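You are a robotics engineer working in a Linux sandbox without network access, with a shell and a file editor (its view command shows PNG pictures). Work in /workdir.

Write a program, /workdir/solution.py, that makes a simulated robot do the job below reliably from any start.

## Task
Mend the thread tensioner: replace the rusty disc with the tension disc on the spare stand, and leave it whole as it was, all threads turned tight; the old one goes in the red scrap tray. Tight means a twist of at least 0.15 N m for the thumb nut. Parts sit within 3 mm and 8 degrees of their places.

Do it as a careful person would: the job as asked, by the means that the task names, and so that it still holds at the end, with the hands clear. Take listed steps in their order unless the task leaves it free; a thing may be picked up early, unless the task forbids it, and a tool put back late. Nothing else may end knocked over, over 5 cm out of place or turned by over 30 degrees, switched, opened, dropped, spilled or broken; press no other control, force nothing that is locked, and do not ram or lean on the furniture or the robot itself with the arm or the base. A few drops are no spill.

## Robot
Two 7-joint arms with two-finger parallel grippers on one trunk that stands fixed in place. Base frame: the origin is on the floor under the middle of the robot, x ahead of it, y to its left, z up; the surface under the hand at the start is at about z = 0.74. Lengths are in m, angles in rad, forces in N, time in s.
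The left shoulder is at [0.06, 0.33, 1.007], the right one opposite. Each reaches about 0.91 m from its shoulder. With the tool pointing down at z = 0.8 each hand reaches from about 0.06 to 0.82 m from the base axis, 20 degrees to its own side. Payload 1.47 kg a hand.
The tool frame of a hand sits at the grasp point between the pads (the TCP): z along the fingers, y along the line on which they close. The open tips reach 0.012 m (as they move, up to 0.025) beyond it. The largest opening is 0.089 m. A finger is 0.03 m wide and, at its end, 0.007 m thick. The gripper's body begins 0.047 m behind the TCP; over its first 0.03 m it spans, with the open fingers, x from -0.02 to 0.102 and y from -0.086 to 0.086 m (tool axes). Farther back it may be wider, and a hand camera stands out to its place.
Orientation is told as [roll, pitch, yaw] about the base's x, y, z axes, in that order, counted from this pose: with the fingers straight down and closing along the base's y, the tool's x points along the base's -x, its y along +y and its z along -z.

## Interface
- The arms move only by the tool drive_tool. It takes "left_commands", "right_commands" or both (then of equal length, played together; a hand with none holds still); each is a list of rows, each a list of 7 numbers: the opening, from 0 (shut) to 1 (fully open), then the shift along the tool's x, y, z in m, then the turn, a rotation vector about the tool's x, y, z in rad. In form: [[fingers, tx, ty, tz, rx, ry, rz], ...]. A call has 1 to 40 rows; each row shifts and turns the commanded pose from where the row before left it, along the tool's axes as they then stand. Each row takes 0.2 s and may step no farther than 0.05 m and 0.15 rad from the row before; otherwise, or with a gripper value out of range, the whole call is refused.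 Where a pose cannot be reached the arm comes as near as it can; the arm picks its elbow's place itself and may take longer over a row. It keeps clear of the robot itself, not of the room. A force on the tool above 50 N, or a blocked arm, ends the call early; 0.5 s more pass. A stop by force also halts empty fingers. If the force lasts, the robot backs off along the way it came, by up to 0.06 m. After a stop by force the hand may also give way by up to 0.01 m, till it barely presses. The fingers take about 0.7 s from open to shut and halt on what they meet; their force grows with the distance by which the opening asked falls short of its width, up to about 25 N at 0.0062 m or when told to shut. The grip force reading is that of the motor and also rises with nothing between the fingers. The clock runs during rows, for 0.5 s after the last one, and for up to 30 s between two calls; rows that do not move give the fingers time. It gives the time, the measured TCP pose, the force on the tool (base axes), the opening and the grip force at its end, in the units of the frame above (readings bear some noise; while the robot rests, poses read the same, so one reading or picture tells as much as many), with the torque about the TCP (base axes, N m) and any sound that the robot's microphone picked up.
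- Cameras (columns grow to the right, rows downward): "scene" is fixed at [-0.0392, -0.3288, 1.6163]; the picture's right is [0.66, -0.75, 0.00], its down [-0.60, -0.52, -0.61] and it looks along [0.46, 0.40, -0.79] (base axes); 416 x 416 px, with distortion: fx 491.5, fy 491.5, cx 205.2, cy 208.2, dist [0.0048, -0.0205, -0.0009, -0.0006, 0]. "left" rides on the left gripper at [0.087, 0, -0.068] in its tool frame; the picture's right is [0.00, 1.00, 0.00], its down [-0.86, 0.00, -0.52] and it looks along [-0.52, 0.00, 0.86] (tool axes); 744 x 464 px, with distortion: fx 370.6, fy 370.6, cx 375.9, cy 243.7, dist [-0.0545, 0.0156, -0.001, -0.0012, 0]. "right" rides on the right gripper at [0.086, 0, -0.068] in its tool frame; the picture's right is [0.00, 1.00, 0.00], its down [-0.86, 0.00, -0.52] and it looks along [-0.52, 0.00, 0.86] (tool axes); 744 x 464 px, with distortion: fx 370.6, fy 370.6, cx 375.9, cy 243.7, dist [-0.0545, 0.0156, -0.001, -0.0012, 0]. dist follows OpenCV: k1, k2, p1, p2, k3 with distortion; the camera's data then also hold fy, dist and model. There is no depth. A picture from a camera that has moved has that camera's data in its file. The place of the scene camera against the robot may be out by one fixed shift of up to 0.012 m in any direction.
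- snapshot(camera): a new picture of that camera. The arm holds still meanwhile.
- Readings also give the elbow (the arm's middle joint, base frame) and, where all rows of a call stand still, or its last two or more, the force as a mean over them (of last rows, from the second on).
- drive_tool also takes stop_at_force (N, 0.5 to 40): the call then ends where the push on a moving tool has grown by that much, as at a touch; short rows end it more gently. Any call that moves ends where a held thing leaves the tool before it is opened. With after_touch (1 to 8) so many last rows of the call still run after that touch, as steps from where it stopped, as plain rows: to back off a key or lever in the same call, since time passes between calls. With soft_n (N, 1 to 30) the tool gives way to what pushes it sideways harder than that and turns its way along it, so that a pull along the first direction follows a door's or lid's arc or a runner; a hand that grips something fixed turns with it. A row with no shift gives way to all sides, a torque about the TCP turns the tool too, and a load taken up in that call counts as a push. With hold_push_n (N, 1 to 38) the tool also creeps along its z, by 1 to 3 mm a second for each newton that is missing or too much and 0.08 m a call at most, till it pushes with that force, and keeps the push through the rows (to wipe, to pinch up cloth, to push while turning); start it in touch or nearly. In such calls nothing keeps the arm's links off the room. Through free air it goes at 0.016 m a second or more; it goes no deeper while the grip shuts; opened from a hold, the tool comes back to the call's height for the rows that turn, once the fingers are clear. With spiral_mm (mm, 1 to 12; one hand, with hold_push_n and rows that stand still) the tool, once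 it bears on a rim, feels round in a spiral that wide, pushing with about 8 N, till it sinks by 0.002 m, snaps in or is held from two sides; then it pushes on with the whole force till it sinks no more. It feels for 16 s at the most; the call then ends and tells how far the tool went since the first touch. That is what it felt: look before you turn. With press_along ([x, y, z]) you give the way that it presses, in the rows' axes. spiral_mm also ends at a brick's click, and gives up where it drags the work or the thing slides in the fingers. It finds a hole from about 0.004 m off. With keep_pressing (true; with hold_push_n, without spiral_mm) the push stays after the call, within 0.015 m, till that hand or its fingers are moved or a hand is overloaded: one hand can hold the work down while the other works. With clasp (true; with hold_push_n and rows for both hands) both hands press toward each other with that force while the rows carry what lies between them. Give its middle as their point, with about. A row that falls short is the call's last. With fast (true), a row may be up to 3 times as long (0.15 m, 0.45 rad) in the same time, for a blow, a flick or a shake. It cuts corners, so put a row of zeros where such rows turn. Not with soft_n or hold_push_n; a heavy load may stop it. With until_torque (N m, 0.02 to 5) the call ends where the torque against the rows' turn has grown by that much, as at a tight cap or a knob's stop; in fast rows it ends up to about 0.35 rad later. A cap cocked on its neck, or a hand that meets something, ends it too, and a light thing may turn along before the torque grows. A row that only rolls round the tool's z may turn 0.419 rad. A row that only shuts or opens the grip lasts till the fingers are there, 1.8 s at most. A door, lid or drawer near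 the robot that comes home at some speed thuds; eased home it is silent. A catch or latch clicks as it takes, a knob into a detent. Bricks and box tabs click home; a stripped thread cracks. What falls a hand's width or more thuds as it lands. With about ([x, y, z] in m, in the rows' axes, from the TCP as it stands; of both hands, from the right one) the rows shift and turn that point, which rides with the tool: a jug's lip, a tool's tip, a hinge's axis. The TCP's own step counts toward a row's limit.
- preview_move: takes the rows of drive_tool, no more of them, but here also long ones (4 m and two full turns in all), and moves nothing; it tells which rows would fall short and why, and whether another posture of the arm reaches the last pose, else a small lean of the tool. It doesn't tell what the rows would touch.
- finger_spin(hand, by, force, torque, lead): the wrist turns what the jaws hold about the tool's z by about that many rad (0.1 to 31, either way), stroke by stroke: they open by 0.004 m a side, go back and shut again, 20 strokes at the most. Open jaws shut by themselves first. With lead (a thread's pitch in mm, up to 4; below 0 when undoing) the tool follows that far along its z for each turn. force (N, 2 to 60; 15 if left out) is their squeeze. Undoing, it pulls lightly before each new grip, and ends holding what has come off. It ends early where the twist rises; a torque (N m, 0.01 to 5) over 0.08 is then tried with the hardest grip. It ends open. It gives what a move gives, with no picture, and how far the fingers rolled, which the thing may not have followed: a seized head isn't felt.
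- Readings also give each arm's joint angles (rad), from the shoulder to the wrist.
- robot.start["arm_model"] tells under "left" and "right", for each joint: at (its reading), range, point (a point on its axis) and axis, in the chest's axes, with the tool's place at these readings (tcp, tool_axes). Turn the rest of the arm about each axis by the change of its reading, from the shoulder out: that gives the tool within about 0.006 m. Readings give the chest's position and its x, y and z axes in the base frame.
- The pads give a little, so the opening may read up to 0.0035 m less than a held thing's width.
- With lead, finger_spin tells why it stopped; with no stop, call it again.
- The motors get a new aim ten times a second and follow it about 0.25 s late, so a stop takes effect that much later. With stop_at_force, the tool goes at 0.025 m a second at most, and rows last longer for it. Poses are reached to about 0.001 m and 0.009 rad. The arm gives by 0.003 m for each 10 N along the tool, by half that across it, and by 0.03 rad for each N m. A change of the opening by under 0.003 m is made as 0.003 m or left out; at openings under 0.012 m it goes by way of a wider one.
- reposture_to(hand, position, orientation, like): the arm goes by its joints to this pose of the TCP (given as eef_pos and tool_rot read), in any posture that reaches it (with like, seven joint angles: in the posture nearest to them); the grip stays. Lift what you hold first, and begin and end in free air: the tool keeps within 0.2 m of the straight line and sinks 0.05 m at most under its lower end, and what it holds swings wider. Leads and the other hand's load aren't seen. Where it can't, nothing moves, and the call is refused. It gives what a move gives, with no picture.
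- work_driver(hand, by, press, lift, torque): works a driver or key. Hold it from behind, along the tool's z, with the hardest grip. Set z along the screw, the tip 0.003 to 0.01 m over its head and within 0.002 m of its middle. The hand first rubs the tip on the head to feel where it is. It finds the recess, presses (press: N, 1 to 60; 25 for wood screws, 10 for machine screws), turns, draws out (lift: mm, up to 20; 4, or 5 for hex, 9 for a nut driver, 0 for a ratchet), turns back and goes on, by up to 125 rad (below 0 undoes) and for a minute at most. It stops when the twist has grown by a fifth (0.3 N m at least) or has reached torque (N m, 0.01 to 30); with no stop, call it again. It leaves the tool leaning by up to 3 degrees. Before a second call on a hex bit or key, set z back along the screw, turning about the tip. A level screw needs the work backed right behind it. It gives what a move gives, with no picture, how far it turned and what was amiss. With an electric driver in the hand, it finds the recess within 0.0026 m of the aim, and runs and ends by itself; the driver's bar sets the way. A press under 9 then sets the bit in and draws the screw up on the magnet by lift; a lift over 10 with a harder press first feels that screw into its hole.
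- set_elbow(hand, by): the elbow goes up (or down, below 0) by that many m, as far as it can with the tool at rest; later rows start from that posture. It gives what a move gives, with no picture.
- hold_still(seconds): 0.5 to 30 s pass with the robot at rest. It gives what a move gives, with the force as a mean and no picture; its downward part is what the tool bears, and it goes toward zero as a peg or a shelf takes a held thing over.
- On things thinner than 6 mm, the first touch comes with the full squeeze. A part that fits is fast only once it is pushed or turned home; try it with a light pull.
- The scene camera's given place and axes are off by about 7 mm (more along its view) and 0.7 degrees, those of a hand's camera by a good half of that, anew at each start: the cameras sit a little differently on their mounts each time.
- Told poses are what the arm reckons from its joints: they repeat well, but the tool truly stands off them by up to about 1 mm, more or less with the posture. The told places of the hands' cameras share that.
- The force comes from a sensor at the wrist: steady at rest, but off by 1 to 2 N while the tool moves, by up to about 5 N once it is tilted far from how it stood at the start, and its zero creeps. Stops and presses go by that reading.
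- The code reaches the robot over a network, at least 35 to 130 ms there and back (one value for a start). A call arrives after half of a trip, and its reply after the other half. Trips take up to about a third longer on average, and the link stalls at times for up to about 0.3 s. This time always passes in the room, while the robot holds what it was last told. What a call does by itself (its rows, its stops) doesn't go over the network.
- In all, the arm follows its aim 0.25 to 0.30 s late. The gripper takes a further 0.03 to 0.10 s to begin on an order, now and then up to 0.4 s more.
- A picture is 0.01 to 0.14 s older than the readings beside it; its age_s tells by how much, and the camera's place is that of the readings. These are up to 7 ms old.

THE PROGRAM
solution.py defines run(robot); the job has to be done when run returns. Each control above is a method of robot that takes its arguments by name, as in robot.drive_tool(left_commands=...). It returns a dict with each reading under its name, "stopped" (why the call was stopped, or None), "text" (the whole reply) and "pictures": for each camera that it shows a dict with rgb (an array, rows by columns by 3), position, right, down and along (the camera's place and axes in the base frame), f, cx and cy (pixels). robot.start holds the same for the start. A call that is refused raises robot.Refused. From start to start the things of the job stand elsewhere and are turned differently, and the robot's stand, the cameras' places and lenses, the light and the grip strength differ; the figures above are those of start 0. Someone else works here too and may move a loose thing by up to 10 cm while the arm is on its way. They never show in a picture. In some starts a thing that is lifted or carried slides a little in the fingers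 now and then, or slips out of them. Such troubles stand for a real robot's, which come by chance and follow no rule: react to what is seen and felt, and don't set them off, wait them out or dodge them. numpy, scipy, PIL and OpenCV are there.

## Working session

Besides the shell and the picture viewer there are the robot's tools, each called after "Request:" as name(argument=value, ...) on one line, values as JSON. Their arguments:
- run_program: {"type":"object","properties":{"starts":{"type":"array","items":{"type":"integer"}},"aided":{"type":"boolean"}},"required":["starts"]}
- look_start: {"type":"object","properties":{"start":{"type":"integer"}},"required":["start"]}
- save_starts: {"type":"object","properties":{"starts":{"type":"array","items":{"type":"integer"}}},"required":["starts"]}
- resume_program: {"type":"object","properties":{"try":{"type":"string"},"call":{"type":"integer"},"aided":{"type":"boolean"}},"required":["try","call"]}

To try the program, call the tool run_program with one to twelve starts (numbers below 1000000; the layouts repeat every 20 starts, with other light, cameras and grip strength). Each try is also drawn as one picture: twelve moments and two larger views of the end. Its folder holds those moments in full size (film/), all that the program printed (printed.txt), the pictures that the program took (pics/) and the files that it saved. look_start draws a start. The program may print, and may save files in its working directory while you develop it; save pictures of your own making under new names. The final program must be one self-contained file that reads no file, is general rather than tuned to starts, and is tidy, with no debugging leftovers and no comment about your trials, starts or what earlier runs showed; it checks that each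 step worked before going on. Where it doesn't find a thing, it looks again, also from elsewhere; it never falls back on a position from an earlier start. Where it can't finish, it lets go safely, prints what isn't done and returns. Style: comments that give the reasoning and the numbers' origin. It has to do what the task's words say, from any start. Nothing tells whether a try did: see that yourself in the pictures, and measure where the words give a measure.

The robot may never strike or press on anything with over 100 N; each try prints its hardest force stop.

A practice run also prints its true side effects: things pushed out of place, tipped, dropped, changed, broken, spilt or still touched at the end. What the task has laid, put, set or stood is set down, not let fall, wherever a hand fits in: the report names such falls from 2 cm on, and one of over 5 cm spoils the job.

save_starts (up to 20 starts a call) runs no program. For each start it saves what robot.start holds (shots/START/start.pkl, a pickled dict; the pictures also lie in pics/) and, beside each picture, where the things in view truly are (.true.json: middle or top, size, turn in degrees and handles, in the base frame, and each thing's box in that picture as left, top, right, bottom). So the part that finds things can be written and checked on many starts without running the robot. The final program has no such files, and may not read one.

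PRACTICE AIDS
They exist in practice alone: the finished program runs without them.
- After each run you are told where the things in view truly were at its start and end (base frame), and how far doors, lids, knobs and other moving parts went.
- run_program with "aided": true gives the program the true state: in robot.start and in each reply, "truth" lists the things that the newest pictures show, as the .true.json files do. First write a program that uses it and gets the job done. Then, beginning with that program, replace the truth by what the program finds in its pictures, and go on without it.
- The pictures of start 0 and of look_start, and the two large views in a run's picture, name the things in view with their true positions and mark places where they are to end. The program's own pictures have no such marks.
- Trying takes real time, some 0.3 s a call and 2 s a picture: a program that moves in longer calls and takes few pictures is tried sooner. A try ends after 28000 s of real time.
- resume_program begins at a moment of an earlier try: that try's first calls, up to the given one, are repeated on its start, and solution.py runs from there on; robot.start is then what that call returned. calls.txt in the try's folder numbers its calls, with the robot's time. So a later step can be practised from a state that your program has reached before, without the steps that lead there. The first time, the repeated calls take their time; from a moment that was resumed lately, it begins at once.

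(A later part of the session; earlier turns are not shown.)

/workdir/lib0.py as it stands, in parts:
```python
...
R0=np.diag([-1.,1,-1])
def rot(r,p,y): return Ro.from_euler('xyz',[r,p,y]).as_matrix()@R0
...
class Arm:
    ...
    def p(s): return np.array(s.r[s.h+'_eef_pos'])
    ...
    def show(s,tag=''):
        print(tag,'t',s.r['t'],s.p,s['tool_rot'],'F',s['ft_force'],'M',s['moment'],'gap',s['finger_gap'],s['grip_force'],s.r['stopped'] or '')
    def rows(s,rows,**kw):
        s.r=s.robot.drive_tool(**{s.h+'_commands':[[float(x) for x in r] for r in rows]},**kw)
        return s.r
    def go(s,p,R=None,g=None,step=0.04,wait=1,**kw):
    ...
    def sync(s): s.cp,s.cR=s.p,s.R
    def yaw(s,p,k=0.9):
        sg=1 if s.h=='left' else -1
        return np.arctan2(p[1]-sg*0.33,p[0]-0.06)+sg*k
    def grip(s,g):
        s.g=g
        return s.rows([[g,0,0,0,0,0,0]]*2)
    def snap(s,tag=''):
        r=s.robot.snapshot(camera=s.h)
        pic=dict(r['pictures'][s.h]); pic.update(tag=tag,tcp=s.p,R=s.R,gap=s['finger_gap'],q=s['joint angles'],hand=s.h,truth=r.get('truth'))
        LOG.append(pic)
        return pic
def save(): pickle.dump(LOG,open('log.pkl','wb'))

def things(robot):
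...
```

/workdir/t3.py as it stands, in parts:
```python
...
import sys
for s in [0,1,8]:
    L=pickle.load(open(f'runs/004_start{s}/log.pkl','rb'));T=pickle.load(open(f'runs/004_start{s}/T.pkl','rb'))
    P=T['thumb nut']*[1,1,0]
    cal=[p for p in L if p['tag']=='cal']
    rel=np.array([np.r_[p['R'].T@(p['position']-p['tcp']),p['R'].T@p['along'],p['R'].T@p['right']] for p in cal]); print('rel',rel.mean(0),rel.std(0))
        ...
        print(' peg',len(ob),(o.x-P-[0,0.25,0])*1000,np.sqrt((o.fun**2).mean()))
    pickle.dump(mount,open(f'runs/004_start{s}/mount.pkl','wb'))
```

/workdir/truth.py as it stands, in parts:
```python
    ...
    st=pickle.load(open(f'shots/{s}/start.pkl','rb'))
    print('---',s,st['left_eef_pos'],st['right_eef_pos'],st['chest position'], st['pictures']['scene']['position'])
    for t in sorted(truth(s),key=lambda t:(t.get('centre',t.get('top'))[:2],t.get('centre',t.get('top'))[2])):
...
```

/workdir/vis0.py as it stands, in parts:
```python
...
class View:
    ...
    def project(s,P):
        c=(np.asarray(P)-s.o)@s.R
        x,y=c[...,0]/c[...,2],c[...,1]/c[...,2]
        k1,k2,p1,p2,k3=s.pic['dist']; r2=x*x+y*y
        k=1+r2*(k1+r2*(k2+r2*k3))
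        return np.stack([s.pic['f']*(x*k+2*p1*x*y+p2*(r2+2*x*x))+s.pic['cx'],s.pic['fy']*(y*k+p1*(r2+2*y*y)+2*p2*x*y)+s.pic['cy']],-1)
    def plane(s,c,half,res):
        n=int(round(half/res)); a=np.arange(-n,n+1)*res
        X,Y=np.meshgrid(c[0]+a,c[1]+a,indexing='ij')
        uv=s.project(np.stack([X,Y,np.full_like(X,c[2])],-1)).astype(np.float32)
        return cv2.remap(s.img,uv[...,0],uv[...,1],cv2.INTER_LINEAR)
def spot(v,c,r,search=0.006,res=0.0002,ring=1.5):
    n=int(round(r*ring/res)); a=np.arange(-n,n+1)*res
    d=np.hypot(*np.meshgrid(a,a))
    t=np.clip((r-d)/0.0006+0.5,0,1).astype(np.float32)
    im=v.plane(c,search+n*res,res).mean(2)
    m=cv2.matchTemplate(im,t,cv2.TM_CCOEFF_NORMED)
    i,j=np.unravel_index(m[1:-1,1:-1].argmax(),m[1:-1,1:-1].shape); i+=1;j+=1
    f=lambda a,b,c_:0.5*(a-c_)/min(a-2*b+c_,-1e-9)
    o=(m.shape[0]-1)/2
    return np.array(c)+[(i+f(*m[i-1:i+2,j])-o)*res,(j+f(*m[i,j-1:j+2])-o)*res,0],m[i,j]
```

```bash
cd /workdir; python3 - <<'E'
s=open('t3.py').read()
i=s.index("    # pegs")
s=s[:i]+"""    pickle.dump(mount,open(f'runs/004_start{s}/mount.pkl','wb'))
    pegs=[P+[d[0],0.25+d[1],0.761] for d in [(0.038,-0.065),(0.038,0),(0.038,0.065),(-0.038,0.038)]]
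    pv=[View(p,mount) for p in L if p['tag'] in('peg',)]
    row=[v.plane(g,0.02,0.0002) for v,g in zip(pv,pegs)]+[pv[1].plane(pegs[3],0.02,0.0002),pv[3].plane(pegs[0],0.02,0.0002)]
    rows.append(np.hstack(row))
cv2.imwrite('pics/a.png',np.clip(np.vstack(rows)[:,:,::-1]*1.6,0,255))
"""
s=s.replace("for s in [0,1,8]:","rows=[]\nfor s in [0,1,8]:").replace("p['tag']=='cal'","p['tag']=='cal' or (p['tag'],p['hand'])==('survey','left')")
open('t3.py','w').write(s)
E
python3 t3.py
```

```text
rel [ 0.0866 -0.0003 -0.067  -0.5173 -0.001   0.8558 -0.0008  1.      0.0008] [0.0001 0.0001 0.0001 0.0007 0.0008 0.0004 0.0006 0.     0.0008]
0 55 rms 0.3574994476157852 mount [ 2.0317 -1.2909 -0.8962 -2.0935  0.4473 -6.5809]
[[-24.3665 -64.2682 770.5426]
 [-23.8615  63.1399 770.2641]
 [ 23.2981 -64.5754 770.5592]
 [ 23.856   62.8027 770.5444]
 [ -0.0633  -0.5334 840.485 ]]
   0 [ 0.17 -0.14]   1 [-0.02 -0.48]   2 [-0.15 -0.16]   3 [-0.07  0.26]   4 [-0.11 -0.07]   5 [-0.11 -0.47]   6 [0.42 0.1 ]   7 [-0.16  0.06]   8 [-0.22 -0.01]   9 [-0.1   0.28]   10 [1.2  0.36]   11 [-0.12  0.18]
rel [ 0.0867 -0.0002 -0.067  -0.5171  0.0001  0.8559 -0.0003  1.     -0.0003] [0.0001 0.0002 0.0002 0.0008 0.0009 0.0005 0.0006 0.     0.001 ]
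1 55 rms 0.35038461318926817 mount [-6.7127 -1.6989  8.6268  0.3489  1.6022 -4.0014]
[[-25.4531 -65.7409 772.0827]
 [-24.7487  62.2643 772.0817]
 [ 22.5449 -66.0823 771.9814]
 [ 23.256   61.8453 772.0113]
 [ -0.9507  -1.6636 842.0895]]
   0 [-0.07  0.03]   1 [0.55 0.06]   2 [-0.13 -0.65]   3 [0.02 0.19]   4 [ 0.07 -0.07]   5 [0.38 0.15]   6 [-0.08  0.11]   7 [0.17 0.01]   8 [-0.23 -0.48]   9 [-0.6   0.17]   10 [-0.57  0.15]   11 [0.31 0.16]
rel [ 0.0866 -0.0003 -0.0671 -0.5168  0.0004  0.8561  0.0006  1.     -0.0002] [0.0002 0.0002 0.0001 0.0008 0.001  0.0005 0.0006 0.     0.0012]
8 57 rms 0.3462582142886381 mount [ 2.3644  6.1811 -1.1505  0.9629 -4.2203  0.7574]
[[-23.9732 -64.0332 771.1122]
 [-24.258   63.9457 771.019 ]
 [ 24.0145 -64.0718 770.9922]
 [ 23.7247  63.9325 771.0356]
 [  0.0072   0.0751 841.2733]]
   0 [-0.01  0.  ]   1 [-0.1   0.03]   2 [ 0.38 -0.15]   3 [ 0.18 -0.01]   4 [0.11 0.06]   5 [ 0.25 -0.42]   6 [-0.57  0.55]   7 [ 0.33 -0.17]   8 [-0.03 -0.03]   9 [-0.26  0.1 ]   10 [-0.24  0.12]   11 [-0.19  0.  ][ WARN:0@1.595] global loadsave.cpp:1063 imwrite_ Unsupported depth image for selected encoder is fallbacked to CV_8U.
```

View /workdir/pics/a.png

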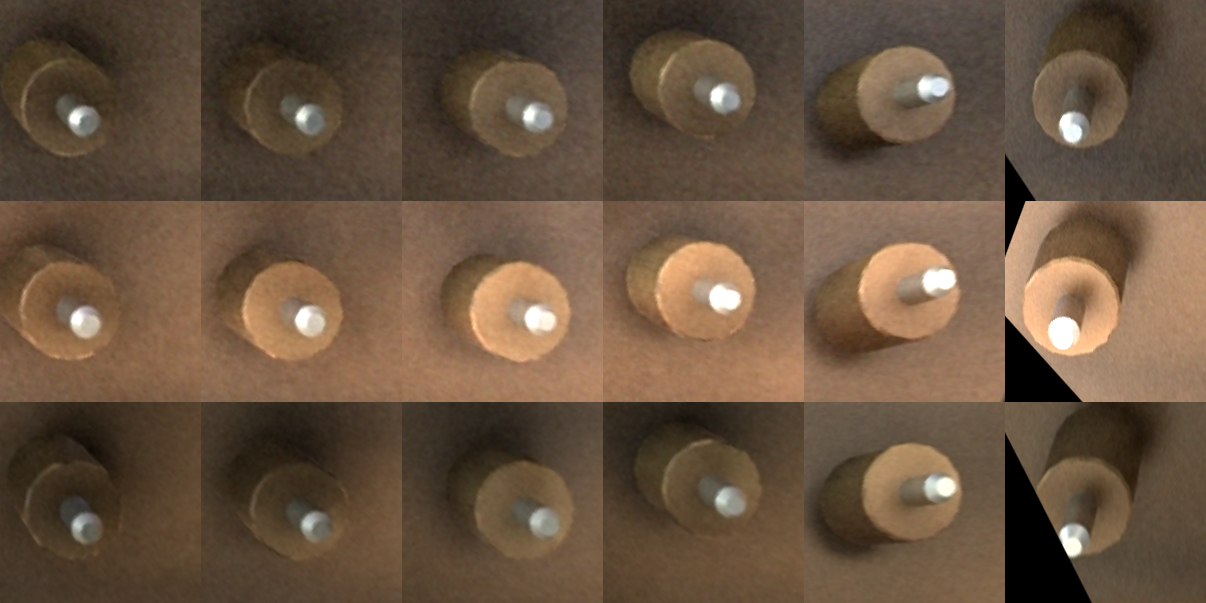

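```bash
cd /workdir; cat >> lib0.py <<'E'
Z=np.array([0,0,1.])
def tip(gap): return 0.025-0.0516+np.sqrt(0.0516**2-((gap-0.021)/2)**2)
def posture(robot,h,p,R):
    m=robot.start['arm_model'][h]; sg=1 if h=='left' else -1
    def fk(q):
        t=np.array(m['tcp']);A=np.array(m['tool_axes']).T
        for k in range(6,-1,-1):
            M=Ro.from_rotvec(np.array(m['axis'][k])*(q[k]-m['at'][k])).as_matrix()
            t=M@(t-m['point'][k])+m['point'][k];A=M@A
        return t+robot.start['chest position'],A
    full=lambda x:np.array([x[0],x[1],0,x[2],0,x[3],x[4]])
    def res(x):
        t,A=fk(full(x)); return np.r_[t-p,0.2*Ro.from_matrix(A@R.T).as_rotvec()]
    a=np.arctan2(p[1]-sg*0.33,p[0]-0.06)
    o=least_squares(res,[-sg*a,0.2,2.0,1.0,-2.2])
    return full(o.x),np.linalg.norm(o.fun)
def jump(s,p,R):
    q,e=posture(s.robot,s.h,p,R)
    eul=Ro.from_matrix(R@R0).as_euler('xyz')
    s.r=s.robot.reposture_to(hand=s.h,position=[float(x) for x in p],orientation=[float(x) for x in eul],like=[float(x) for x in q])
    s.cp,s.cR=np.array(p,float),R
    print('jump',s.r['t'],q.round(2),round(e,4),s['joint angles'],(s.p-p)*1000,s.r['stopped'])
Arm.jump=jump
def calibrate(A,P):
    pics=[]
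    A.jump(P+0.95*Z,rot(0,0,A.yaw(P,0.9)))
    R=rot(0,0,A.yaw(P,0.5))
    A.go(P+0.90*Z+R[:,1]*0.05,R);pics.append(A.snap('cal'))
    for k,z in [(0.5,0.875),(2.0,0.875),(3.5,0.875),(2.7,0.92),(0.9,0.92),(0.9,0.875)]:
        A.go(P+z*Z,rot(0,0,A.yaw(P,k)));pics.append(A.snap('cal'))
    A.grip(0.1)
    A.go(P+0.858*Z,step=0.001,stop_at_force=3); A.show('touch')
    z0=A.p[2]-tip(A['finger_gap'])-0.842
    A.go(P+0.875*Z)
    loc=np.array([[a*0.024,b*0.064,0.771] for a in(-1,1) for b in (-1,1)]+[[0,0,0.841]])
    rad=[0.004]*4+[0.003]
    x=np.r_[np.zeros(6),P[:2],0]
    pts=lambda x:Ro.from_rotvec([0,0,x[8]]).apply(loc)+[x[6],x[7],z0]
    for it in range(2):
        obs=[]
        for k,p in enumerate(pics):
            v=View(p,x[:6])
            for j in range(5):
                c,sc=spot(v,pts(x)[j],rad[j],0.009 if it==0 else 0.002)
                if sc>0.8: obs.append((k,j,v.project(c),sc))
        def res(x):
            V=[View(p,x[:6]) for p in pics];Q=pts(x)
            return np.concatenate([V[k].project(Q[j])-uv for k,j,uv,_ in obs]+[x[:3]/0.01*.3,x[3:6]/0.005*.3])
        o=least_squares(res,x,loss='soft_l1',f_scale=0.5,x_scale=0.001);x=o.x
    A.mount=x[:6]
    print('cal',len(obs),np.sqrt((o.fun[:-6]**2).mean()),x[:6]*1000,(x[6:8]-P[:2])*1000,x[8],z0)
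    return np.array([x[6],x[7],z0])
E
cat > exp.py <<'E'
def run(robot):
    L=Arm(robot,'left');Rr=Arm(robot,'right')
    T=things(robot)
    P=T['thumb nut']*[1,1,0]
    Rr.jump(np.array([0.35,-0.45,1.0]),rot(0,0,-1.2))
    P=calibrate(L,P)
    R=L.cR
    for i in range(10):
        L.go(L.cp+[0.0002,0,0]); print((L.p-P)*1000,L['tool_rot'],L['joint angles'])
    for i in range(6):
        L.go(L.cp+[0,0,0.0003]); print((L.p-P)*1000,L['tool_rot'],L['joint angles'])
    L.go(P+0.875*Z,g=0.45)
    L.go(P+(0.831+tip(0.028))*Z); L.show('at nut'); L.snap('nut')
    L.grip(0); L.show('grip'); L.snap('nut')
    for i in range(3):
        L.r=robot.finger_spin(hand='left',by=-6.3,force=20,lead=-1.25); L.show('spin'); print([l for l in L.r['text'].split('\n') if not l.startswith(('left_','right_','chest'))])
        print([t for t in L.snap('nut')['truth'] if t['name']=='thumb nut'])
    save()
E
cat vis0.py lib0.py exp.py > solution.py
```

```text
(no output)
```

Request:
run_program(starts=[15], aided=true)

```text
start 15: the program ran to its end; ended at 145 s after 46 calls; force stops 0; side effects: none; picture: runs/005_start15/film.png
truly, at the start (base frame, m): tension disc middle [0.569, 0.061, 0.764], turned -103.0 degrees; tension disc middle [0.53, 0.21, 0.798], turned -90.0 degrees; brass collar middle [0.53, 0.21, 0.805], turned -90.0 degrees; cone spring middle [0.53, 0.21, 0.819], turned -90.0 degrees; thumb nut middle [0.53, 0.21, 0.835], turned -90.0 degrees; rusty disc middle [0.53, 0.21, 0.792], turned -90.0 degrees; red scrap tray top [0.409, 0.014, 0.744], turned -89.0 degrees; scrap tray middle [0.409, 0.014, 0.755], turned -89.0 degrees; peg board middle [0.53, 0.46, 0.754], turned -90.0 degrees; spare stand middle [0.56, 0.064, 0.754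], turned -103.0 degrees
truly, at the end (base frame, m): tension disc middle [0.569, 0.061, 0.764], turned -103.0 degrees; tension disc middle [0.53, 0.21, 0.798], turned -90.0 degrees; brass collar middle [0.53, 0.21, 0.805], turned -90.0 degrees; cone spring middle [0.53, 0.21, 0.819], turned -90.0 degrees; thumb nut middle [0.53, 0.21, 0.839], turned -91.0 degrees; rusty disc middle [0.53, 0.21, 0.792], turned -90.0 degrees; red scrap tray top [0.409, 0.014, 0.744], turned -89.0 degrees; spare stand middle [0.56, 0.064, 0.754], turned -103.0 degrees; scrap tray middle [0.409, 0.014, 0.755], turned -89.0 degrees; peg board middle [0.53, 0.46, 0.754], turned -90.0 degrees; leaflet middle [0.82, 0.247, 0.873], turned -102.0 degrees
0, 0.0, 0.651] [0.274, 0.166, -0.026, 2.121, 0.005, 0.855, -2.246]
[  0.1357   1.3081 874.0842] [0.0, 0.0, 0.651] [0.274, 0.166, -0.026, 2.121, 0.005, 0.855, -2.246]
[  0.8357   1.6081 874.1842] [0.0, 0.0, 0.651] [0.274, 0.168, -0.026, 2.117, 0.007, 0.857, -2.248]
[  0.8357   1.6081 874.0842] [0.0, 0.0, 0.651] [0.274, 0.168, -0.026, 2.119, 0.007, 0.857, -2.248]
[  0.8357   1.6081 874.1842] [0.0, 0.0, 0.651] [0.274, 0.168, -0.026, 2.117, 0.007, 0.857, -2.248]
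[  1.3357   1.5081 874.0842] [0.0, 0.0, 0.651] [0.272, 0.169, -0.026, 2.115, 0.007, 0.857, -2.248]
[  1.3357   1.5081 874.1842] [0.0, 0.0, 0.651] [0.274, 0.169, -0.026, 2.115, 0.007, 0.857, -2.248]
[  1.3357   1.5081 874.1842] [0.0, 0.0, 0.651] [0.274, 0.169, -0.026, 2.115, 0.007, 0.857, -2.248]
[  2.0357   1.6081 874.6842] [0.0, 0.0, 0.651] [0.272, 0.171, -0.026, 2.112, 0.007, 0.86, -2.248]
[  1.5357   1.5081 874.6842] [0.0, 0.0, 0.651] [0.272, 0.169, -0.026, 2.114, 0.007, 0.859, -2.248]
[  1.5357   1.6081 875.6842] [0.0, 0.0, 0.651] [0.272, 0.168, -0.026, 2.114, 0.005, 0.862, -2.248]
[  1.5357   1.6081 875.5842] [0.0, 0.0, 0.651] [0.272, 0.168, -0.026, 2.114, 0.005, 0.862, -2.248]
[  1.5357   1.6081 875.5842] [0.0, 0.0, 0.651] [0.272, 0.168, -0.026, 2.114, 0.005, 0.862, -2.248]
[  1.6357   1.5081 876.6842] [0.0, 0.0, 0.651] [0.272, 0.166, -0.026, 2.112, 0.005, 0.864, -2.248]
at nut t 48.1 [0.5308 0.2095 0.8555] [0.0, 0.0, 0.651] F [-0.1, 0.2, 0.0] M [-0.04, -0.01, 0.0] gap 0.0396 0.1 
grip t 49.6 [0.5307 0.2095 0.8566] [0.0, 0.0, 0.651] F [-0.6, 0.8, 0.1] M [-0.07, -0.08, 0.06] gap 0.0276 28.0 
spin t 73.8 [0.5298 0.2088 0.8579] [0.0, 0.0, -2.478] F [0.0, 0.2, -0.1] M [-0.03, 0.0, -0.01] gap 0.0417 0.1 
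['t: 73.8', 'fingers rolled: -6.301', 'strokes: 3']
[{'name': 'thumb nut', 'centre': [0.53, 0.21, 0.837], 'size': [0.028, 0.028, 0.013], 'yaw': -90.0, 'tilt': 0, 'foot_top_z': [0.83, 0.843]}]
spin t 109.4 [0.5304 0.209  0.859 ] [-0.01, -0.003, -2.449] F [0.2, 0.2, 0.2] M [-0.02, 0.03, 0.01] gap 0.0417 0.0 
['t: 109.4', 'fingers rolled: -6.301', 'strokes: 4']
[{'name': 'thumb nut', 'centre': [0.53, 0.21, 0.838], 'size': [0.028, 0.028, 0.013], 'yaw': -89.0, 'tilt': 0, 'foot_top_z': [0.831, 0.844]}]
spin t 145.2 [0.5309 0.2091 0.8605] [-0.024, -0.003, -2.433] F [0.0, 0.0, 0.0] M [0.01, 0.01, 0.01] gap 0.0417 0.0 
['t: 145.2', 'fingers rolled: -6.301', 'strokes: 4']
[{'name': 'thumb nut', 'centre': [0.53, 0.21, 0.839], 'size': [0.028, 0.028, 0.013], 'yaw': -91.0, 'tilt': 0, 'foot_top_z': [0.833, 0.846]}]
```

```bash
cd /workdir; head -24 runs/005_start15/printed.txt | cut -c1-200
```

```text
jump 1.8 [-0.39 -0.56  0.    2.46  0.    1.25 -2.33] 0.0 [-0.396, -0.562, 0.0, 2.459, 0.002, 1.246, -2.339] [-1.2 -0.7 -0.3] None
jump 8.2 [ 0.25  0.07  0.    2.01  0.    1.06 -2.24] 0.0 [0.262, 0.07, -0.012, 2.009, 0.0, 1.066, -2.239] [ 0.   0.  -0.3] None
   ! stopped in row 12 (left hand): the force on the tool changed by as much as was asked; the commanded pose now lies on the row's line, as far along as the tool got [0.5298 0.2101 0.8671] [0.53  0.2
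touch t 28.7 [0.5298 0.2101 0.8671] [0.0, 0.0, 0.651] F [-0.4, 0.1, 0.6] M [0.0, -0.03, 0.0] gap 0.0096 0.0 stopped in row 12 (left hand): the force on the tool changed by as much as was asked; the co
cal 33 0.31559055588980833 [-6.4891 -4.7998 -0.2658 -3.2017 -0.0587 -3.4856] [ 0.3643 -1.2081] -0.0037631073919670477 0.00041579190432983193
[  0.1357   1.4081 874.0842] [0.0, 0.0, 0.651] [0.274, 0.166, -0.026, 2.121, 0.005, 0.855, -2.246]
[  0.1357   1.3081 874.0842] [0.0, 0.0, 0.651] [0.274, 0.166, -0.026, 2.121, 0.005, 0.855, -2.246]
[  0.1357   1.3081 874.0842] [0.0, 0.0, 0.651] [0.274, 0.166, -0.026, 2.121, 0.005, 0.855, -2.246]
[  0.1357   1.3081 874.0842] [0.0, 0.0, 0.651] [0.274, 0.166, -0.026, 2.121, 0.005, 0.855, -2.246]
[  0.8357   1.6081 874.1842] [0.0, 0.0, 0.651] [0.274, 0.168, -0.026, 2.117, 0.007, 0.857, -2.248]
[  0.8357   1.6081 874.0842] [0.0, 0.0, 0.651] [0.274, 0.168, -0.026, 2.119, 0.007, 0.857, -2.248]
[  0.8357   1.6081 874.1842] [0.0, 0.0, 0.651] [0.274, 0.168, -0.026, 2.117, 0.007, 0.857, -2.248]
[  1.3357   1.5081 874.0842] [0.0, 0.0, 0.651] [0.272, 0.169, -0.026, 2.115, 0.007, 0.857, -2.248]
[  1.3357   1.5081 874.1842] [0.0, 0.0, 0.651] [0.274, 0.169, -0.026, 2.115, 0.007, 0.857, -2.248]
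[  1.3357   1.5081 874.1842] [0.0, 0.0, 0.651] [0.274, 0.169, -0.026, 2.115, 0.007, 0.857, -2.248]
[  2.0357   1.6081 874.6842] [0.0, 0.0, 0.651] [0.272, 0.171, -0.026, 2.112, 0.007, 0.86, -2.248]
[  1.5357   1.5081 874.6842] [0.0, 0.0, 0.651] [0.272, 0.169, -0.026, 2.114, 0.007, 0.859, -2.248]
[  1.5357   1.6081 875.6842] [0.0, 0.0, 0.651] [0.272, 0.168, -0.026, 2.114, 0.005, 0.862, -2.248]
[  1.5357   1.6081 875.5842] [0.0, 0.0, 0.651] [0.272, 0.168, -0.026, 2.114, 0.005, 0.862, -2.248]
[  1.5357   1.6081 875.5842] [0.0, 0.0, 0.651] [0.272, 0.168, -0.026, 2.114, 0.005, 0.862, -2.248]
[  1.6357   1.5081 876.6842] [0.0, 0.0, 0.651] [0.272, 0.166, -0.026, 2.112, 0.005, 0.864, -2.248]
at nut t 48.1 [0.5308 0.2095 0.8555] [0.0, 0.0, 0.651] F [-0.1, 0.2, 0.0] M [-0.04, -0.01, 0.0] gap 0.0396 0.1 
grip t 49.6 [0.5307 0.2095 0.8566] [0.0, 0.0, 0.651] F [-0.6, 0.8, 0.1] M [-0.07, -0.08, 0.06] gap 0.0276 28.0 
spin t 73.8 [0.5298 0.2088 0.8579] [0.0, 0.0, -2.478] F [0.0, 0.2, -0.1] M [-0.03, 0.0, -0.01] gap 0.0417 0.1 
```

```bash
cd /workdir; sed -i 's/im=v.plane(c,search+n\*res,res).mean(2)/im=v.plane(c,search+n*res,res)[...,2].copy()/' vis0.py; cat > t4.py <<'E'
from vis0 import *
for s in [0,1,8]:
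    L=pickle.load(open(f'runs/004_start{s}/log.pkl','rb'));T=pickle.load(open(f'runs/004_start{s}/T.pkl','rb'))
    P=T['thumb nut']*[1,1,0];mount=pickle.load(open(f'runs/004_start{s}/mount.pkl','rb'))
    pegs=[P+[d[0],0.25+d[1],0.767] for d in [(0.038,-0.065),(0.038,0),(0.038,0.065),(-0.038,0.038)]]
    pv=[View(p,mount) for p in L if p['tag'] in('peg','board')]
    for g in pegs:
        ob=[];S=[]
        for v in pv:
            uv=v.project(g)
            if not(10<uv[0]<730 and 10<uv[1]<400): continue
            c,sc=spot(v,g,0.003,0.005,ring=1.8);S.append(sc)
            if sc>0.65: ob.append((v,v.project(c)))
        o=least_squares(lambda x:np.concatenate([v.project(x)-uv for v,uv in ob]),g,loss='soft_l1',x_scale=0.001)
        print(' peg',len(ob),(o.x-P-[0,0.25,0])*1000,np.sqrt((o.fun**2).mean()),np.round(S,2))
E
python3 t4.py
```

```text
 peg 2 [ 39.8543 -70.9667 764.481 ] 0.7069136586012327 [0.64 0.4  0.74 0.85]
 peg 5 [ 39.7977  -0.9514 765.3712] 0.6043136712771083 [0.84 0.89 0.83 0.8  0.83]
 peg 4 [ 40.0374  68.8447 765.3885] 0.337360949229336 [0.87 0.86 0.87 0.84]
 peg 5 [-39.8126  39.2415 765.9013] 0.4985271342224528 [0.86 0.85 0.84 0.81 0.85]Traceback (most recent call last):
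  File "/workdir/t4.py", line 14, in <module>
    o=least_squares(lambda x:np.concatenate([v.project(x)-uv for v,uv in ob]),g,loss='soft_l1',x_scale=0.001)
    return func(*args, **kwargs)
    vector_fun = VectorFunction(
        fun_wrapped,
    ...<6 lines>...
        workers=workers
    )
    self._update_fun()
    ~~~~~~~~~~~~~~~~^^
    self.f = self.fun_wrapped(xp_copy(self.x))
             ~~~~~~~~~~~~~~~~^^^^^^^^^^^^^^^^^
    return np.atleast_1d(self.fun(x))
                         ~~~~~~~~^^^
    return self.f(x, *self.args, **self.kwargs)
           ~~~~~~^^^^^^^^^^^^^^^^^^^^^^^^^^^^^^
  File "/workdir/t4.py", line 14, in <lambda>
    o=least_squares(lambda x:np.concatenate([v.project(x)-uv for v,uv in ob]),g,loss='soft_l1',x_scale=0.001)
                             ~~~~~~~~~~~~~~^^^^^^^^^^^^^^^^^^^^^^^^^^^^^^^^^^
ValueError: need at least one array to concatenate
```

```bash
cd /workdir; cat > exp.py <<'E'
PEG=np.array([(0.04,-0.07,0.766),(0.04,0,0.766),(0.04,0.07,0.766),(-0.04,0.04,0.766)])
PART={'nut':(0.028,0.829,0.002),'spring':(0.022,0.809,0.002),'collar':(0.026,0.801,0.002),'disc':(0.038,0.795,0.0018),'rusty':(0.038,0.789,-0.001),'new':(0.038,0.789,-0.001)}
def extra(r): return [l for l in r['text'].split('\n') if not l.startswith(('left_','right_','chest','t:'))]
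def tr(pic,P=None):
    return [(t['name'][:6],t['centre'],t['tilt']) for t in pic['truth'] if 'centre' in t and t['size'][0]<0.05]
def settle(A,p,tol=0.0004):
    for i in range(5):
        e=p-A.p
        if np.abs(e).max()<tol: break
        A.go(A.cp+0.7*e)
    print('  settle',i,(A.p-p)*1000)
def pick(A,Q,name,zb,up):
    w,_,c=PART[name]
    p=Q+(zb+c+tip(w))*Z
    A.go(Q+up*Z,g=(w+0.014)/0.089); A.snap('pre_'+name)
    A.go(p,step=0.02); settle(A,p); A.show('at '+name); A.snap('at_'+name)
    A.grip(0); A.show('grip'); A.snap('grip_'+name)
    off=A.p-(Q+zb*Z)
    A.go(A.cp+(up-p[2])*Z,step=0.01); A.show('lifted'); print(tr(A.snap('held_'+name)))
    return off
def place(A,Q,name,zb,ztop,off,up):
    w=PART[name][0]
    p=Q+(ztop+0.003+off[2])*Z
    A.go(Q+up*Z); A.go(p,step=0.02); settle(A,p); A.snap('over_'+name)
    A.go(A.cp+(zb-ztop-0.005)*Z,step=0.002,stop_at_force=5); A.show('down'); print('  short',(A.p-Q-(zb+off[2])*Z)*1000); A.snap('down_'+name)
    A.grip((w+0.014)/0.089)
    A.go(A.cp*[1,1,0]+up*Z,step=0.02); print(tr(A.snap('put_'+name)))
def run(robot):
    L=Arm(robot,'left');Rr=Arm(robot,'right')
    T=things(robot)
    P=T['thumb nut']*[1,1,0]
    Rr.jump(np.array([0.35,-0.45,1.0]),rot(0,0,-1.2))
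    P=calibrate(L,P)
    hop=lambda Q,z=0.89:L.jump(Q+z*Z,rot(0,0,L.yaw(Q)))
    pegs=[]
    for g in PEG:
        Q=P+[0,0.25,0]+g*[1,1,0]
        hop(Q); L.go(Q+0.82*Z); v=View(L.snap('peg'),L.mount)
        c,sc=spot(v,Q+g[2]*Z,0.003,0.005,ring=1.8); print('peg',(c-Q)*1000,sc)
        pegs.append(c-g[2]*Z); L.go(Q+0.89*Z)
    hop(P)
    L.go(P+0.875*Z,g=0.45)
    p=P+(0.831+tip(0.028))*Z
    L.go(p); settle(L,p);L.grip(0); L.show('grip')
    for i in range(4):
        L.r=robot.finger_spin(hand='left',by=-31,force=20,lead=-1.25); L.show('spin'); print(extra(L.r))
        print(tr(L.snap('nut')))
        if L['finger_gap']<0.03: break
    L.sync(); L.g=0
    L.go(L.cp+0.02*Z,step=0.004); L.show('nut up'); print(tr(L.snap('held_nut')))
    off=np.array([0,0,0.002+tip(0.028)])
    hop(pegs[2]); place(L,pegs[2],'nut',0.761,0.768,off,0.83); L.go(L.cp*[1,1,0]+0.89*Z)
    slots={'spring':1,'collar':3,'disc':0}
    for n,k in slots.items():
        hop(P); off=pick(L,P,n,PART[n][1],0.885)
        hop(pegs[k]); place(L,pegs[k],n,0.761,0.768,off,0.83); L.go(L.cp*[1,1,0]+0.89*Z)
    hop(P); off=pick(L,P,'rusty',0.789,0.885)
    Q=T['scrap tray']*[1,1,0]; hop(Q); place(L,Q,'rusty',0.744,0.76,off,0.83); L.go(L.cp*[1,1,0]+0.89*Z)
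    Q=T['spare']*[1,1,0]; hop(Q); L.go(Q+0.82*Z); v=View(L.snap('spare'),L.mount)
    c,sc=spot(v,Q+0.767*Z,0.019,0.005,ring=1.1); print('spare',(c-Q)*1000,sc); Q=c*[1,1,0]
    off=pick(L,Q,'new',0.761,0.83); L.go(L.cp*[1,1,0]+0.89*Z)
    hop(P); place(L,P,'new',0.789,0.841,off,0.885)
    for n in ['disc','collar','spring']:
        Q=pegs[slots[n]]; hop(Q); off=pick(L,Q,n,0.761,0.83); L.go(L.cp*[1,1,0]+0.89*Z)
        hop(P); place(L,P,n,PART[n][1],0.841,off,0.885)
    Q=pegs[2]; hop(Q); off=pick(L,Q,'nut',0.761,0.83); L.go(L.cp*[1,1,0]+0.89*Z)
    hop(P); p=P+(0.844+off[2])*Z; L.go(p); settle(L,p); L.snap('over_nut')
    L.go(L.cp-0.01*Z,step=0.001,stop_at_force=4); L.show('nut on'); print(tr(L.snap('down_nut')))
    for i in range(4):
        L.r=robot.finger_spin(hand='left',by=31,force=20,lead=1.25,torque=0.25); L.show('spin'); print(extra(L.r))
        print(tr(L.snap('nut')))
        if L.r['fingers rolled']<30: break
    L.sync(); L.g=0.5
    L.go(L.cp+0.05*Z); print(tr(L.snap('end')))
    save()
E
cat vis0.py lib0.py exp.py > solution.py
```

```text
(no output)
```

Request:
run_program(starts=[15], aided=true)

```text
start 15: the program ran to its end; ended at 466 s after 246 calls; force stops 0; side effects: none; picture: runs/006_start15/film.png
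truly, at the start (base frame, m): tension disc middle [0.569, 0.061, 0.764], turned -103.0 degrees; tension disc middle [0.53, 0.21, 0.798], turned -90.0 degrees; brass collar middle [0.53, 0.21, 0.805], turned -90.0 degrees; cone spring middle [0.53, 0.21, 0.819], turned -90.0 degrees; thumb nut middle [0.53, 0.21, 0.835], turned -90.0 degrees; rusty disc middle [0.53, 0.21, 0.792], turned -90.0 degrees; red scrap tray top [0.409, 0.014, 0.744], turned -89.0 degrees; scrap tray middle [0.409, 0.014, 0.755], turned -89.0 degrees; peg board middle [0.53, 0.46, 0.754], turned -90.0 degrees; spare stand middle [0.56, 0.064, 0.754], turned -103.0 degrees
truly, at the end (base frame, m): 
 ', [0.571, 0.53, 0.767], 0), ('rusty ', [0.409, 0.02, 0.747], 0)]
jump 423.6 [ 0.25  0.14  0.    2.1   0.    0.9  -2.24] 0.0 [0.232, 0.143, 0.017, 2.098, -0.002, 0.904, -2.239] [0.2323 1.2996 0.2842] None
  settle 0 [-0.0677 -0.0004  0.4   ]
down t 431.1 [0.5307 0.2085 0.836 ] [0.003, 0.004, 0.651] F [-0.7, -0.5, 2.7] M [0.13, 0.02, 0.0] gap 0.0204 28.0 
  short [ 0.3323 -0.3004 -0.    ]
[('tensio', [0.529, 0.21, 0.792], 0), ('tensio', [0.53, 0.209, 0.798], 0), ('brass ', [0.53, 0.209, 0.805], 0), ('cone s', [0.531, 0.209, 0.819], 0), ('thumb ', [0.571, 0.53, 0.767], 0), ('rusty ', [0.409, 0.02, 0.747], 0)]
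jump 435.7 [-0.37  0.33  0.    1.84  0.    0.97 -2.24] 0.0 [-0.375, 0.332, 0.003, 1.84, 0.003, 0.967, -2.243] [-0.3923  0.3202  0.3842] None
  settle 0 [-0.1923 -0.3798  0.103 ]
at nut t 438.4 [0.5706 0.5285 0.7882] [-0.004, -0.002, 1.272] F [-0.3, -0.5, 0.3] M [0.08, -0.04, 0.01] gap 0.0423 0.0 
grip t 439.8 [0.5705 0.5285 0.7884] [-0.004, -0.002, 1.272] F [-0.4, -0.5, 0.2] M [0.08, -0.04, 0.01] gap 0.0273 27.4 
lifted t 441.7 [0.5705 0.529  0.8303] [-0.004, -0.002, 1.272] F [-0.2, -0.7, 0.0] M [0.12, -0.01, 0.0] gap 0.0273 28.4 
[('tensio', [0.529, 0.21, 0.792], 0), ('tensio', [0.53, 0.209, 0.798], 0), ('brass ', [0.53, 0.209, 0.805], 0), ('cone s', [0.531, 0.209, 0.819], 0), ('thumb ', [0.571, 0.531, 0.809], 0), ('rusty ', [0.409, 0.02, 0.747], 0)]
jump 444.5 [ 0.25  0.14  0.    2.1   0.    0.9  -2.24] 0.0 [0.236, 0.14, 0.017, 2.105, 0.002, 0.895, -2.241] [-0.7677 -0.7004 -0.0158] None
  settle 0 [0.2323 0.1996 0.2   ]
   ! stopped in row 6 (left hand): the force on the tool changed by as much as was asked; the commanded pose now lies on the row's line, as far along as the tool got [0.5304 0.2091 0.8695] [0.5304 0.2088 0.8614]
nut on t 447.4 [0.5304 0.2091 0.8695] [-0.002, 0.0, 0.649] F [-0.3, -0.5, 0.4] M [0.09, -0.03, 0.0] gap 0.0273 28.3 stopped in row 6 (left hand): the force on the tool changed by as much as was asked; the commanded pose now lies on the row's line, as far along as the tool got
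[('tensio', [0.529, 0.21, 0.792], 0), ('tensio', [0.53, 0.209, 0.798], 0), ('brass ', [0.53, 0.209, 0.805], 0), ('cone s', [0.531, 0.209, 0.819], 0), ('thumb ', [0.532, 0.211, 0.848], 0), ('rusty ', [0.409, 0.02, 0.747], 0)]
spin t 464.8 [0.531  0.2089 0.8664] [0.0, -0.003, -3.014] F [-0.2, -0.6, 0.4] M [0.1, -0.01, 0.0] gap 0.0 20.8 the grip shut on nothing
['heard: thud', 'fingers rolled: 0.524', 'strokes: 1', 'stopped: the grip shut on nothing']
[]
[]
```

```bash
cd /workdir; grep -v -E "^(jump|   !)" runs/006_start15/printed.txt | sed 's/stopped in row.*//' | cut -c1-220 | head -90
```

```text
touch t 28.6 [0.5304 0.21   0.8669] [0.002, 0.0, 0.651] F [-0.4, 0.3, 0.3] M [-0.05, -0.05, 0.0] gap 0.0096 0.1 
cal 33 0.3318898110410813 [-5.621  -5.1042 -0.5985 -3.1464  0.0016 -3.2641] [ 0.3677 -1.1996] -0.0032946272153520843 0.00021579190432985396
peg [  0.2922   0.3037 766.    ] 0.8836411
peg [  0.4084   0.0124 766.    ] 0.86049426
peg [  0.4247   0.0794 766.    ] 0.8210928
peg [  0.2367   0.0337 766.    ] 0.7898937
  settle 0 [-0.3677  0.0996 -0.197 ]
grip t 49.3 [0.53   0.2089 0.8559] [0.003, -0.001, 0.647] F [0.2, 0.0, 0.2] M [-0.15, -0.03, 0.05] gap 0.0276 27.5 
spin t 122.0 [0.5302 0.2093 0.8598] [-0.009, -0.007, -0.558] F [-0.2, 0.1, -0.1] M [-0.01, -0.02, 0.0] gap 0.0417 0.0 
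['fingers rolled: -17.645', 'strokes: 7']
[('tensio', [0.569, 0.061, 0.764], 0), ('tensio', [0.53, 0.21, 0.798], 0), ('brass ', [0.53, 0.21, 0.805], 0), ('cone s', [0.53, 0.21, 0.819], 0), ('thumb ', [0.53, 0.21, 0.839], 0), ('rusty ', [0.53, 0.21, 0.792], 0)]
spin t 196.5 [0.5301 0.2092 0.863 ] [0.003, -0.016, -0.548] F [-0.1, -0.1, -0.2] M [0.02, 0.0, 0.02] gap 0.0411 0.0 
['fingers rolled: -15.708', 'strokes: 6']
[('tensio', [0.569, 0.061, 0.764], 0), ('tensio', [0.53, 0.21, 0.798], 0), ('brass ', [0.53, 0.21, 0.805], 0), ('cone s', [0.53, 0.21, 0.819], 0), ('thumb ', [0.53, 0.21, 0.842], 0), ('rusty ', [0.53, 0.21, 0.792], 0)]
spin t 227.1 [0.5291 0.2092 0.8695] [0.011, -0.009, -0.723] F [-0.4, -0.1, -0.1] M [0.02, -0.07, 0.02] gap 0.0273 27.6 it has come off its thread and is still held
['fingers rolled: -6.109', 'strokes: 3', 'stopped: it has come off its thread and is still held']
[('tensio', [0.569, 0.061, 0.764], 0), ('tensio', [0.53, 0.21, 0.798], 0), ('brass ', [0.53, 0.21, 0.805], 0), ('cone s', [0.53, 0.21, 0.819], 0), ('thumb ', [0.53, 0.209, 0.848], 1), ('rusty ', [0.53, 0.21, 0.792], 0)]
nut up t 229.2 [0.5289 0.2093 0.8892] [0.011, -0.009, -0.723] F [-0.3, -0.3, 0.1] M [0.05, -0.04, 0.01] gap 0.0273 27.7 
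[('tensio', [0.569, 0.061, 0.764], 0), ('tensio', [0.53, 0.21, 0.798], 0), ('brass ', [0.53, 0.21, 0.805], 0), ('cone s', [0.53, 0.21, 0.819], 0), ('thumb ', [0.53, 0.209, 0.868], 1), ('rusty ', [0.53, 0.21, 0.792], 0)]
  settle 0 [-0.2923 -0.3798  0.003 ]
down t 240.5 [0.5709 0.5288 0.7886] [-0.002, -0.002, 1.276] F [-1.4, -0.8, 4.1] M [0.04, 0.03, 0.02] gap 0.0273 28.4 
  short [ 0.1077 -0.0798  0.503 ]
[('tensio', [0.569, 0.061, 0.764], 0), ('tensio', [0.53, 0.21, 0.798], 0), ('brass ', [0.53, 0.21, 0.805], 0), ('cone s', [0.53, 0.21, 0.819], 0), ('thumb ', [0.571, 0.53, 0.768], 0), ('rusty ', [0.53, 0.21, 0.792], 0)]
  settle 0 [-0.2677  0.0996  0.2866]
at spring t 248.8 [0.5301 0.2089 0.8365] [0.005, -0.002, 0.644] F [-0.3, -0.3, 0.1] M [0.05, -0.04, 0.0] gap 0.0363 0.0 
grip t 250.1 [0.5299 0.2089 0.8365] [-0.003, -0.002, 0.644] F [-0.2, -0.4, 0.1] M [0.06, -0.02, 0.0] gap 0.0204 28.0 
lifted t 252.0 [0.5301 0.2086 0.8858] [-0.005, -0.002, 0.644] F [-0.5, -0.1, 0.0] M [0.02, -0.06, 0.01] gap 0.0204 28.2 
[('tensio', [0.569, 0.061, 0.764], 0), ('tensio', [0.53, 0.21, 0.798], 0), ('brass ', [0.53, 0.21, 0.805], 0), ('cone s', [0.531, 0.21, 0.868], 0), ('thumb ', [0.571, 0.53, 0.768], 0), ('rusty ', [0.53, 0.21, 0.792], 0)]
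  settle 4 [ 0.924  -0.3128  0.3   ]
down t 264.9 [0.5717 0.4583 0.788 ] [-0.004, 0.0, 1.147] F [0.1, 0.0, 2.3] M [0.03, -0.03, 0.01] gap 0.0204 28.0 
  short [ 0.924  -0.5128 -0.5   ]
[('tensio', [0.569, 0.061, 0.764], 0), ('tensio', [0.53, 0.21, 0.798], 0), ('brass ', [0.53, 0.21, 0.805], 0), ('cone s', [0.571, 0.459, 0.771], 0), ('thumb ', [0.571, 0.53, 0.767], 0), ('rusty ', [0.53, 0.21, 0.792], 0)
  settle 0 [-0.1677 -0.0004 -0.1552]
at collar t 274.4 [0.5302 0.2088 0.828 ] [0.002, 0.0, 0.646] F [0.0, -0.3, 0.1] M [0.06, 0.0, 0.01] gap 0.0396 0.1 
grip t 275.7 [0.5304 0.2089 0.828 ] [0.002, 0.0, 0.646] F [0.1, -0.4, 0.0] M [0.07, 0.01, 0.01] gap 0.0255 27.7 
lifted t 277.8 [0.5305 0.2088 0.8852] [0.002, 0.0, 0.646] F [-0.3, -0.3, -0.3] M [0.06, -0.04, 0.01] gap 0.0255 28.0 
[('tensio', [0.569, 0.061, 0.764], 0), ('tensio', [0.53, 0.21, 0.798], 0), ('brass ', [0.53, 0.209, 0.862], 0), ('cone s', [0.571, 0.459, 0.771], 0), ('thumb ', [0.571, 0.53, 0.767], 0), ('rusty ', [0.53, 0.21, 0.792], 0
  settle 1 [ 0.0956  0.066  -0.3   ]
down t 286.8 [0.491  0.4988 0.7881] [-0.002, 0.004, 1.271] F [0.0, -0.4, 0.6] M [0.04, 0.05, 0.01] gap 0.0255 27.7 
  short [ 0.3956 -0.034   0.1   ]
[('tensio', [0.569, 0.061, 0.764], 0), ('tensio', [0.53, 0.21, 0.798], 0), ('brass ', [0.491, 0.499, 0.765], 0), ('cone s', [0.571, 0.459, 0.771], 0), ('thumb ', [0.571, 0.53, 0.767], 0), ('rusty ', [0.53, 0.21, 0.792], 
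  settle 1 [0.1323 0.1996 0.1891]
at disc t 297.6 [0.5305 0.209  0.8215] [-0.002, 0.0, 0.649] F [-0.3, -0.4, 0.4] M [0.06, -0.03, 0.02] gap 0.0516 0.0 
grip t 299.0 [0.5305 0.2089 0.8217] [-0.002, 0.0, 0.649] F [-0.1, -0.5, 0.5] M [0.06, -0.02, 0.01] gap 0.0375 27.8 
lifted t 301.3 [0.5307 0.209  0.8852] [-0.002, 0.0, 0.649] F [-0.1, -0.4, 0.0] M [0.07, 0.0, 0.01] gap 0.0375 28.1 
[('tensio', [0.569, 0.061, 0.764], 0), ('tensio', [0.531, 0.209, 0.862], 0), ('brass ', [0.491, 0.499, 0.765], 0), ('cone s', [0.571, 0.459, 0.771], 0), ('thumb ', [0.571, 0.53, 0.767], 0), ('rusty ', [0.53, 0.21, 0.792]
  settle 0 [-0.0599 -0.104   0.    ]
down t 308.9 [0.571  0.3892 0.7876] [0.0, 0.0, 1.016] F [0.0, -0.2, 0.4] M [0.03, -0.04, 0.01] gap 0.0375 27.5 
  short [ 0.3401  0.096  -0.1   ]
[('tensio', [0.569, 0.061, 0.764], 0), ('tensio', [0.57, 0.39, 0.764], 0), ('brass ', [0.491, 0.499, 0.765], 0), ('cone s', [0.571, 0.459, 0.771], 0), ('thumb ', [0.571, 0.53, 0.767], 0), ('rusty ', [0.53, 0.21, 0.792], 
  settle 1 [0.3323 0.3996 0.2891]
at rusty t 318.0 [0.5307 0.2092 0.8128] [0.002, 0.002, 0.649] F [-0.2, -0.3, 0.1] M [0.05, -0.01, 0.0] gap 0.0516 0.1 
grip t 319.3 [0.5303 0.2086 0.8128] [0.004, 0.002, 0.649] F [0.1, -0.3, 0.6] M [0.06, -0.02, 0.02] gap 0.0375 28.1 
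lifted t 321.8 [0.5302 0.2085 0.8855] [0.004, 0.002, 0.649] F [-0.2, -0.3, -0.4] M [0.05, -0.03, 0.0] gap 0.0375 27.5 
[('felt w', [0.53, 0.209, 0.786], 0), ('tensio', [0.569, 0.061, 0.764], 0), ('tensio', [0.57, 0.39, 0.764], 0), ('brass ', [0.491, 0.499, 0.765], 0), ('cone s', [0.571, 0.459, 0.771], 0), ('thumb ', [0.571, 0.53, 0.767],
  settle 0 [ 0.      0.2    -0.0842]
down t 329.1 [0.4096 0.0134 0.7686] [-0.002, 0.0, 0.168] F [0.0, -0.6, 3.2] M [0.1, -0.01, 0.03] gap 0.0375 27.7 
  short [ 0.6    -0.6     1.0158]
[('felt w', [0.53, 0.209, 0.786], 0), ('tensio', [0.569, 0.061, 0.764], 0), ('tensio', [0.57, 0.39, 0.764], 0), ('brass ', [0.491, 0.499, 0.765], 0), ('cone s', [0.571, 0.459, 0.771], 0), ('thumb ', [0.571, 0.53, 0.767],
spare [ -0.4186  -1.1932 767.    ] 0.86460716
  settle 0 [ 0.2186 -0.3068 -0.3951]
at new t 340.3 [0.5688 0.0595 0.7839] [0.004, 0.0, 0.413] F [-0.3, -0.5, 0.1] M [0.07, -0.04, 0.0] gap 0.0516 0.0 
grip t 341.6 [0.5688 0.0596 0.7842] [0.004, 0.0, 0.413] F [-0.3, -0.4, 0.4] M [0.07, -0.03, 0.0] gap 0.0375 27.8 
lifted t 343.5 [0.5684 0.0597 0.8297] [0.002, 0.0, 0.413] F [0.1, -0.4, -0.3] M [0.06, 0.02, 0.0] gap 0.0375 28.4 
[('felt w', [0.53, 0.209, 0.786], 0), ('tensio', [0.569, 0.061, 0.81], 1), ('tensio', [0.57, 0.39, 0.764], 0), ('brass ', [0.491, 0.499, 0.765], 0), ('cone s', [0.571, 0.459, 0.771], 0), ('thumb ', [0.571, 0.53, 0.767], 
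  settle 3 [0.1323 0.0996 0.3842]
down t 359.5 [0.5301 0.2088 0.8124] [0.0, -0.002, 0.645] F [-0.1, -0.2, 0.5] M [0.04, 0.01, 0.02] gap 0.0375 27.9 
  short [-0.2677 -0.0004 -0.0158]
[('tensio', [0.531, 0.21, 0.792], 0), ('tensio', [0.57, 0.39, 0.764], 0), ('brass ', [0.491, 0.499, 0.765], 0), ('cone s', [0.571, 0.459, 0.771], 0), ('thumb ', [0.571, 0.53, 0.767], 0), ('rusty ', [0.409, 0.02, 0.747], 
  settle 4 [ 0.6401 -0.204  -0.6109]
at disc t 373.2 [0.5713 0.3889 0.7867] [-0.004, 0.0, 1.016] F [0.1, -0.2, 0.6] M [0.03, 0.02, 0.01] gap 0.0516 0.1 
grip t 374.5 [0.5713 0.3889 0.7868] [-0.004, 0.0, 1.016] F [0.3, -0.4, 0.6] M [0.04, 0.02, 0.01] gap 0.0375 27.8 
lifted t 376.4 [0.5712 0.3893 0.8293] [-0.006, 0.0, 1.016] F [-0.1, -0.4, -0.4] M [0.07, -0.01, 0.01] gap 0.0375 27.8 
[('tensio', [0.531, 0.21, 0.792], 0), ('tensio', [0.571, 0.389, 0.807], 0), ('brass ', [0.491, 0.499, 0.765], 0), ('cone s', [0.571, 0.459, 0.771], 0), ('thumb ', [0.571, 0.53, 0.767], 0), ('rusty ', [0.409, 0.02, 0.747]
  settle 0 [-0.2677 -0.1004 -0.2   ]
down t 388.7 [0.531  0.2085 0.8207] [0.002, 0.0, 0.651] F [-1.6, 0.1, 4.4] M [0.08, 0.06, 0.01] gap 0.0375 27.7 
  short [ 0.6323 -0.3004 -0.1   ]
[('tensio', [0.529, 0.209, 0.792], 0), ('tensio', [0.53, 0.209, 0.798], 0), ('brass ', [0.491, 0.499, 0.765], 0), ('cone s', [0.571, 0.459, 0.771], 0), ('thumb ', [0.571, 0.53, 0.767], 0), ('rusty ', [0.409, 0.02, 0.747]
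  settle 0 [-0.3044 -0.034   0.0448]
at collar t 396.5 [0.4903 0.4988 0.7882] [-0.002, 0.002, 1.274] F [-0.1, -0.7, 0.3] M [0.11, -0.02, 0.0] gap 0.0396 0.1 
grip t 397.8 [0.4905 0.4989 0.7884] [-0.002, 0.002, 1.276] F [-0.3, -0.4, 0.4] M [0.09, -0.05, 0.0] gap 0.0255 27.9 
lifted t 399.7 [0.4902 0.4991 0.8303] [-0.002, 0.002, 1.274] F [-0.2, -0.7, 0.1] M [0.1, -0.02, 0.01] gap 0.0255 28.0 
[('tensio', [0.529, 0.209, 0.792], 0), ('tensio', [0.53, 0.209, 0.798], 0), ('brass ', [0.49, 0.5, 0.807], 0), ('cone s', [0.571, 0.459, 0.771], 0), ('thumb ', [0.571, 0.53, 0.767], 0), ('rusty ', [0.409, 0.02, 0.747], 0
  settle 0 [ 0.1323 -0.1004 -0.2   ]
down t 409.8 [0.531  0.2087 0.8473] [-0.002, -0.004, 0.649] F [-0.3, -0.4, 0.4] M [0.08, -0.02, 0.01] gap 0.0255 27.7 
  short [ 0.6323 -0.1004 18.9   ]
[('tensio', [0.529, 0.21, 0.792], 0), ('tensio', [0.53, 0.209, 0.798], 0), ('brass ', [0.53, 0.209, 0.805], 0), ('cone s', [0.571, 0.459, 0.771], 0), ('thumb ', [0.571, 0.53, 0.767], 0), ('rusty ', [0.409, 0.02, 0.747], 
  settle 0 [ 0.024   0.3872 -0.3134]
at spring t 416.9 [0.5708 0.4592 0.7879] [0.0, 0.004, 1.149] F [-0.2, -0.3, 0.4] M [0.05, -0.01, 0.01] gap 0.0357 0.0 
grip t 418.2 [0.5708 0.4592 0.788 ] [0.0, 0.002, 1.149] F [-0.2, -0.3, 0.7] M [0.06, -0.01, 0.0] gap 0.0204 28.0 
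```

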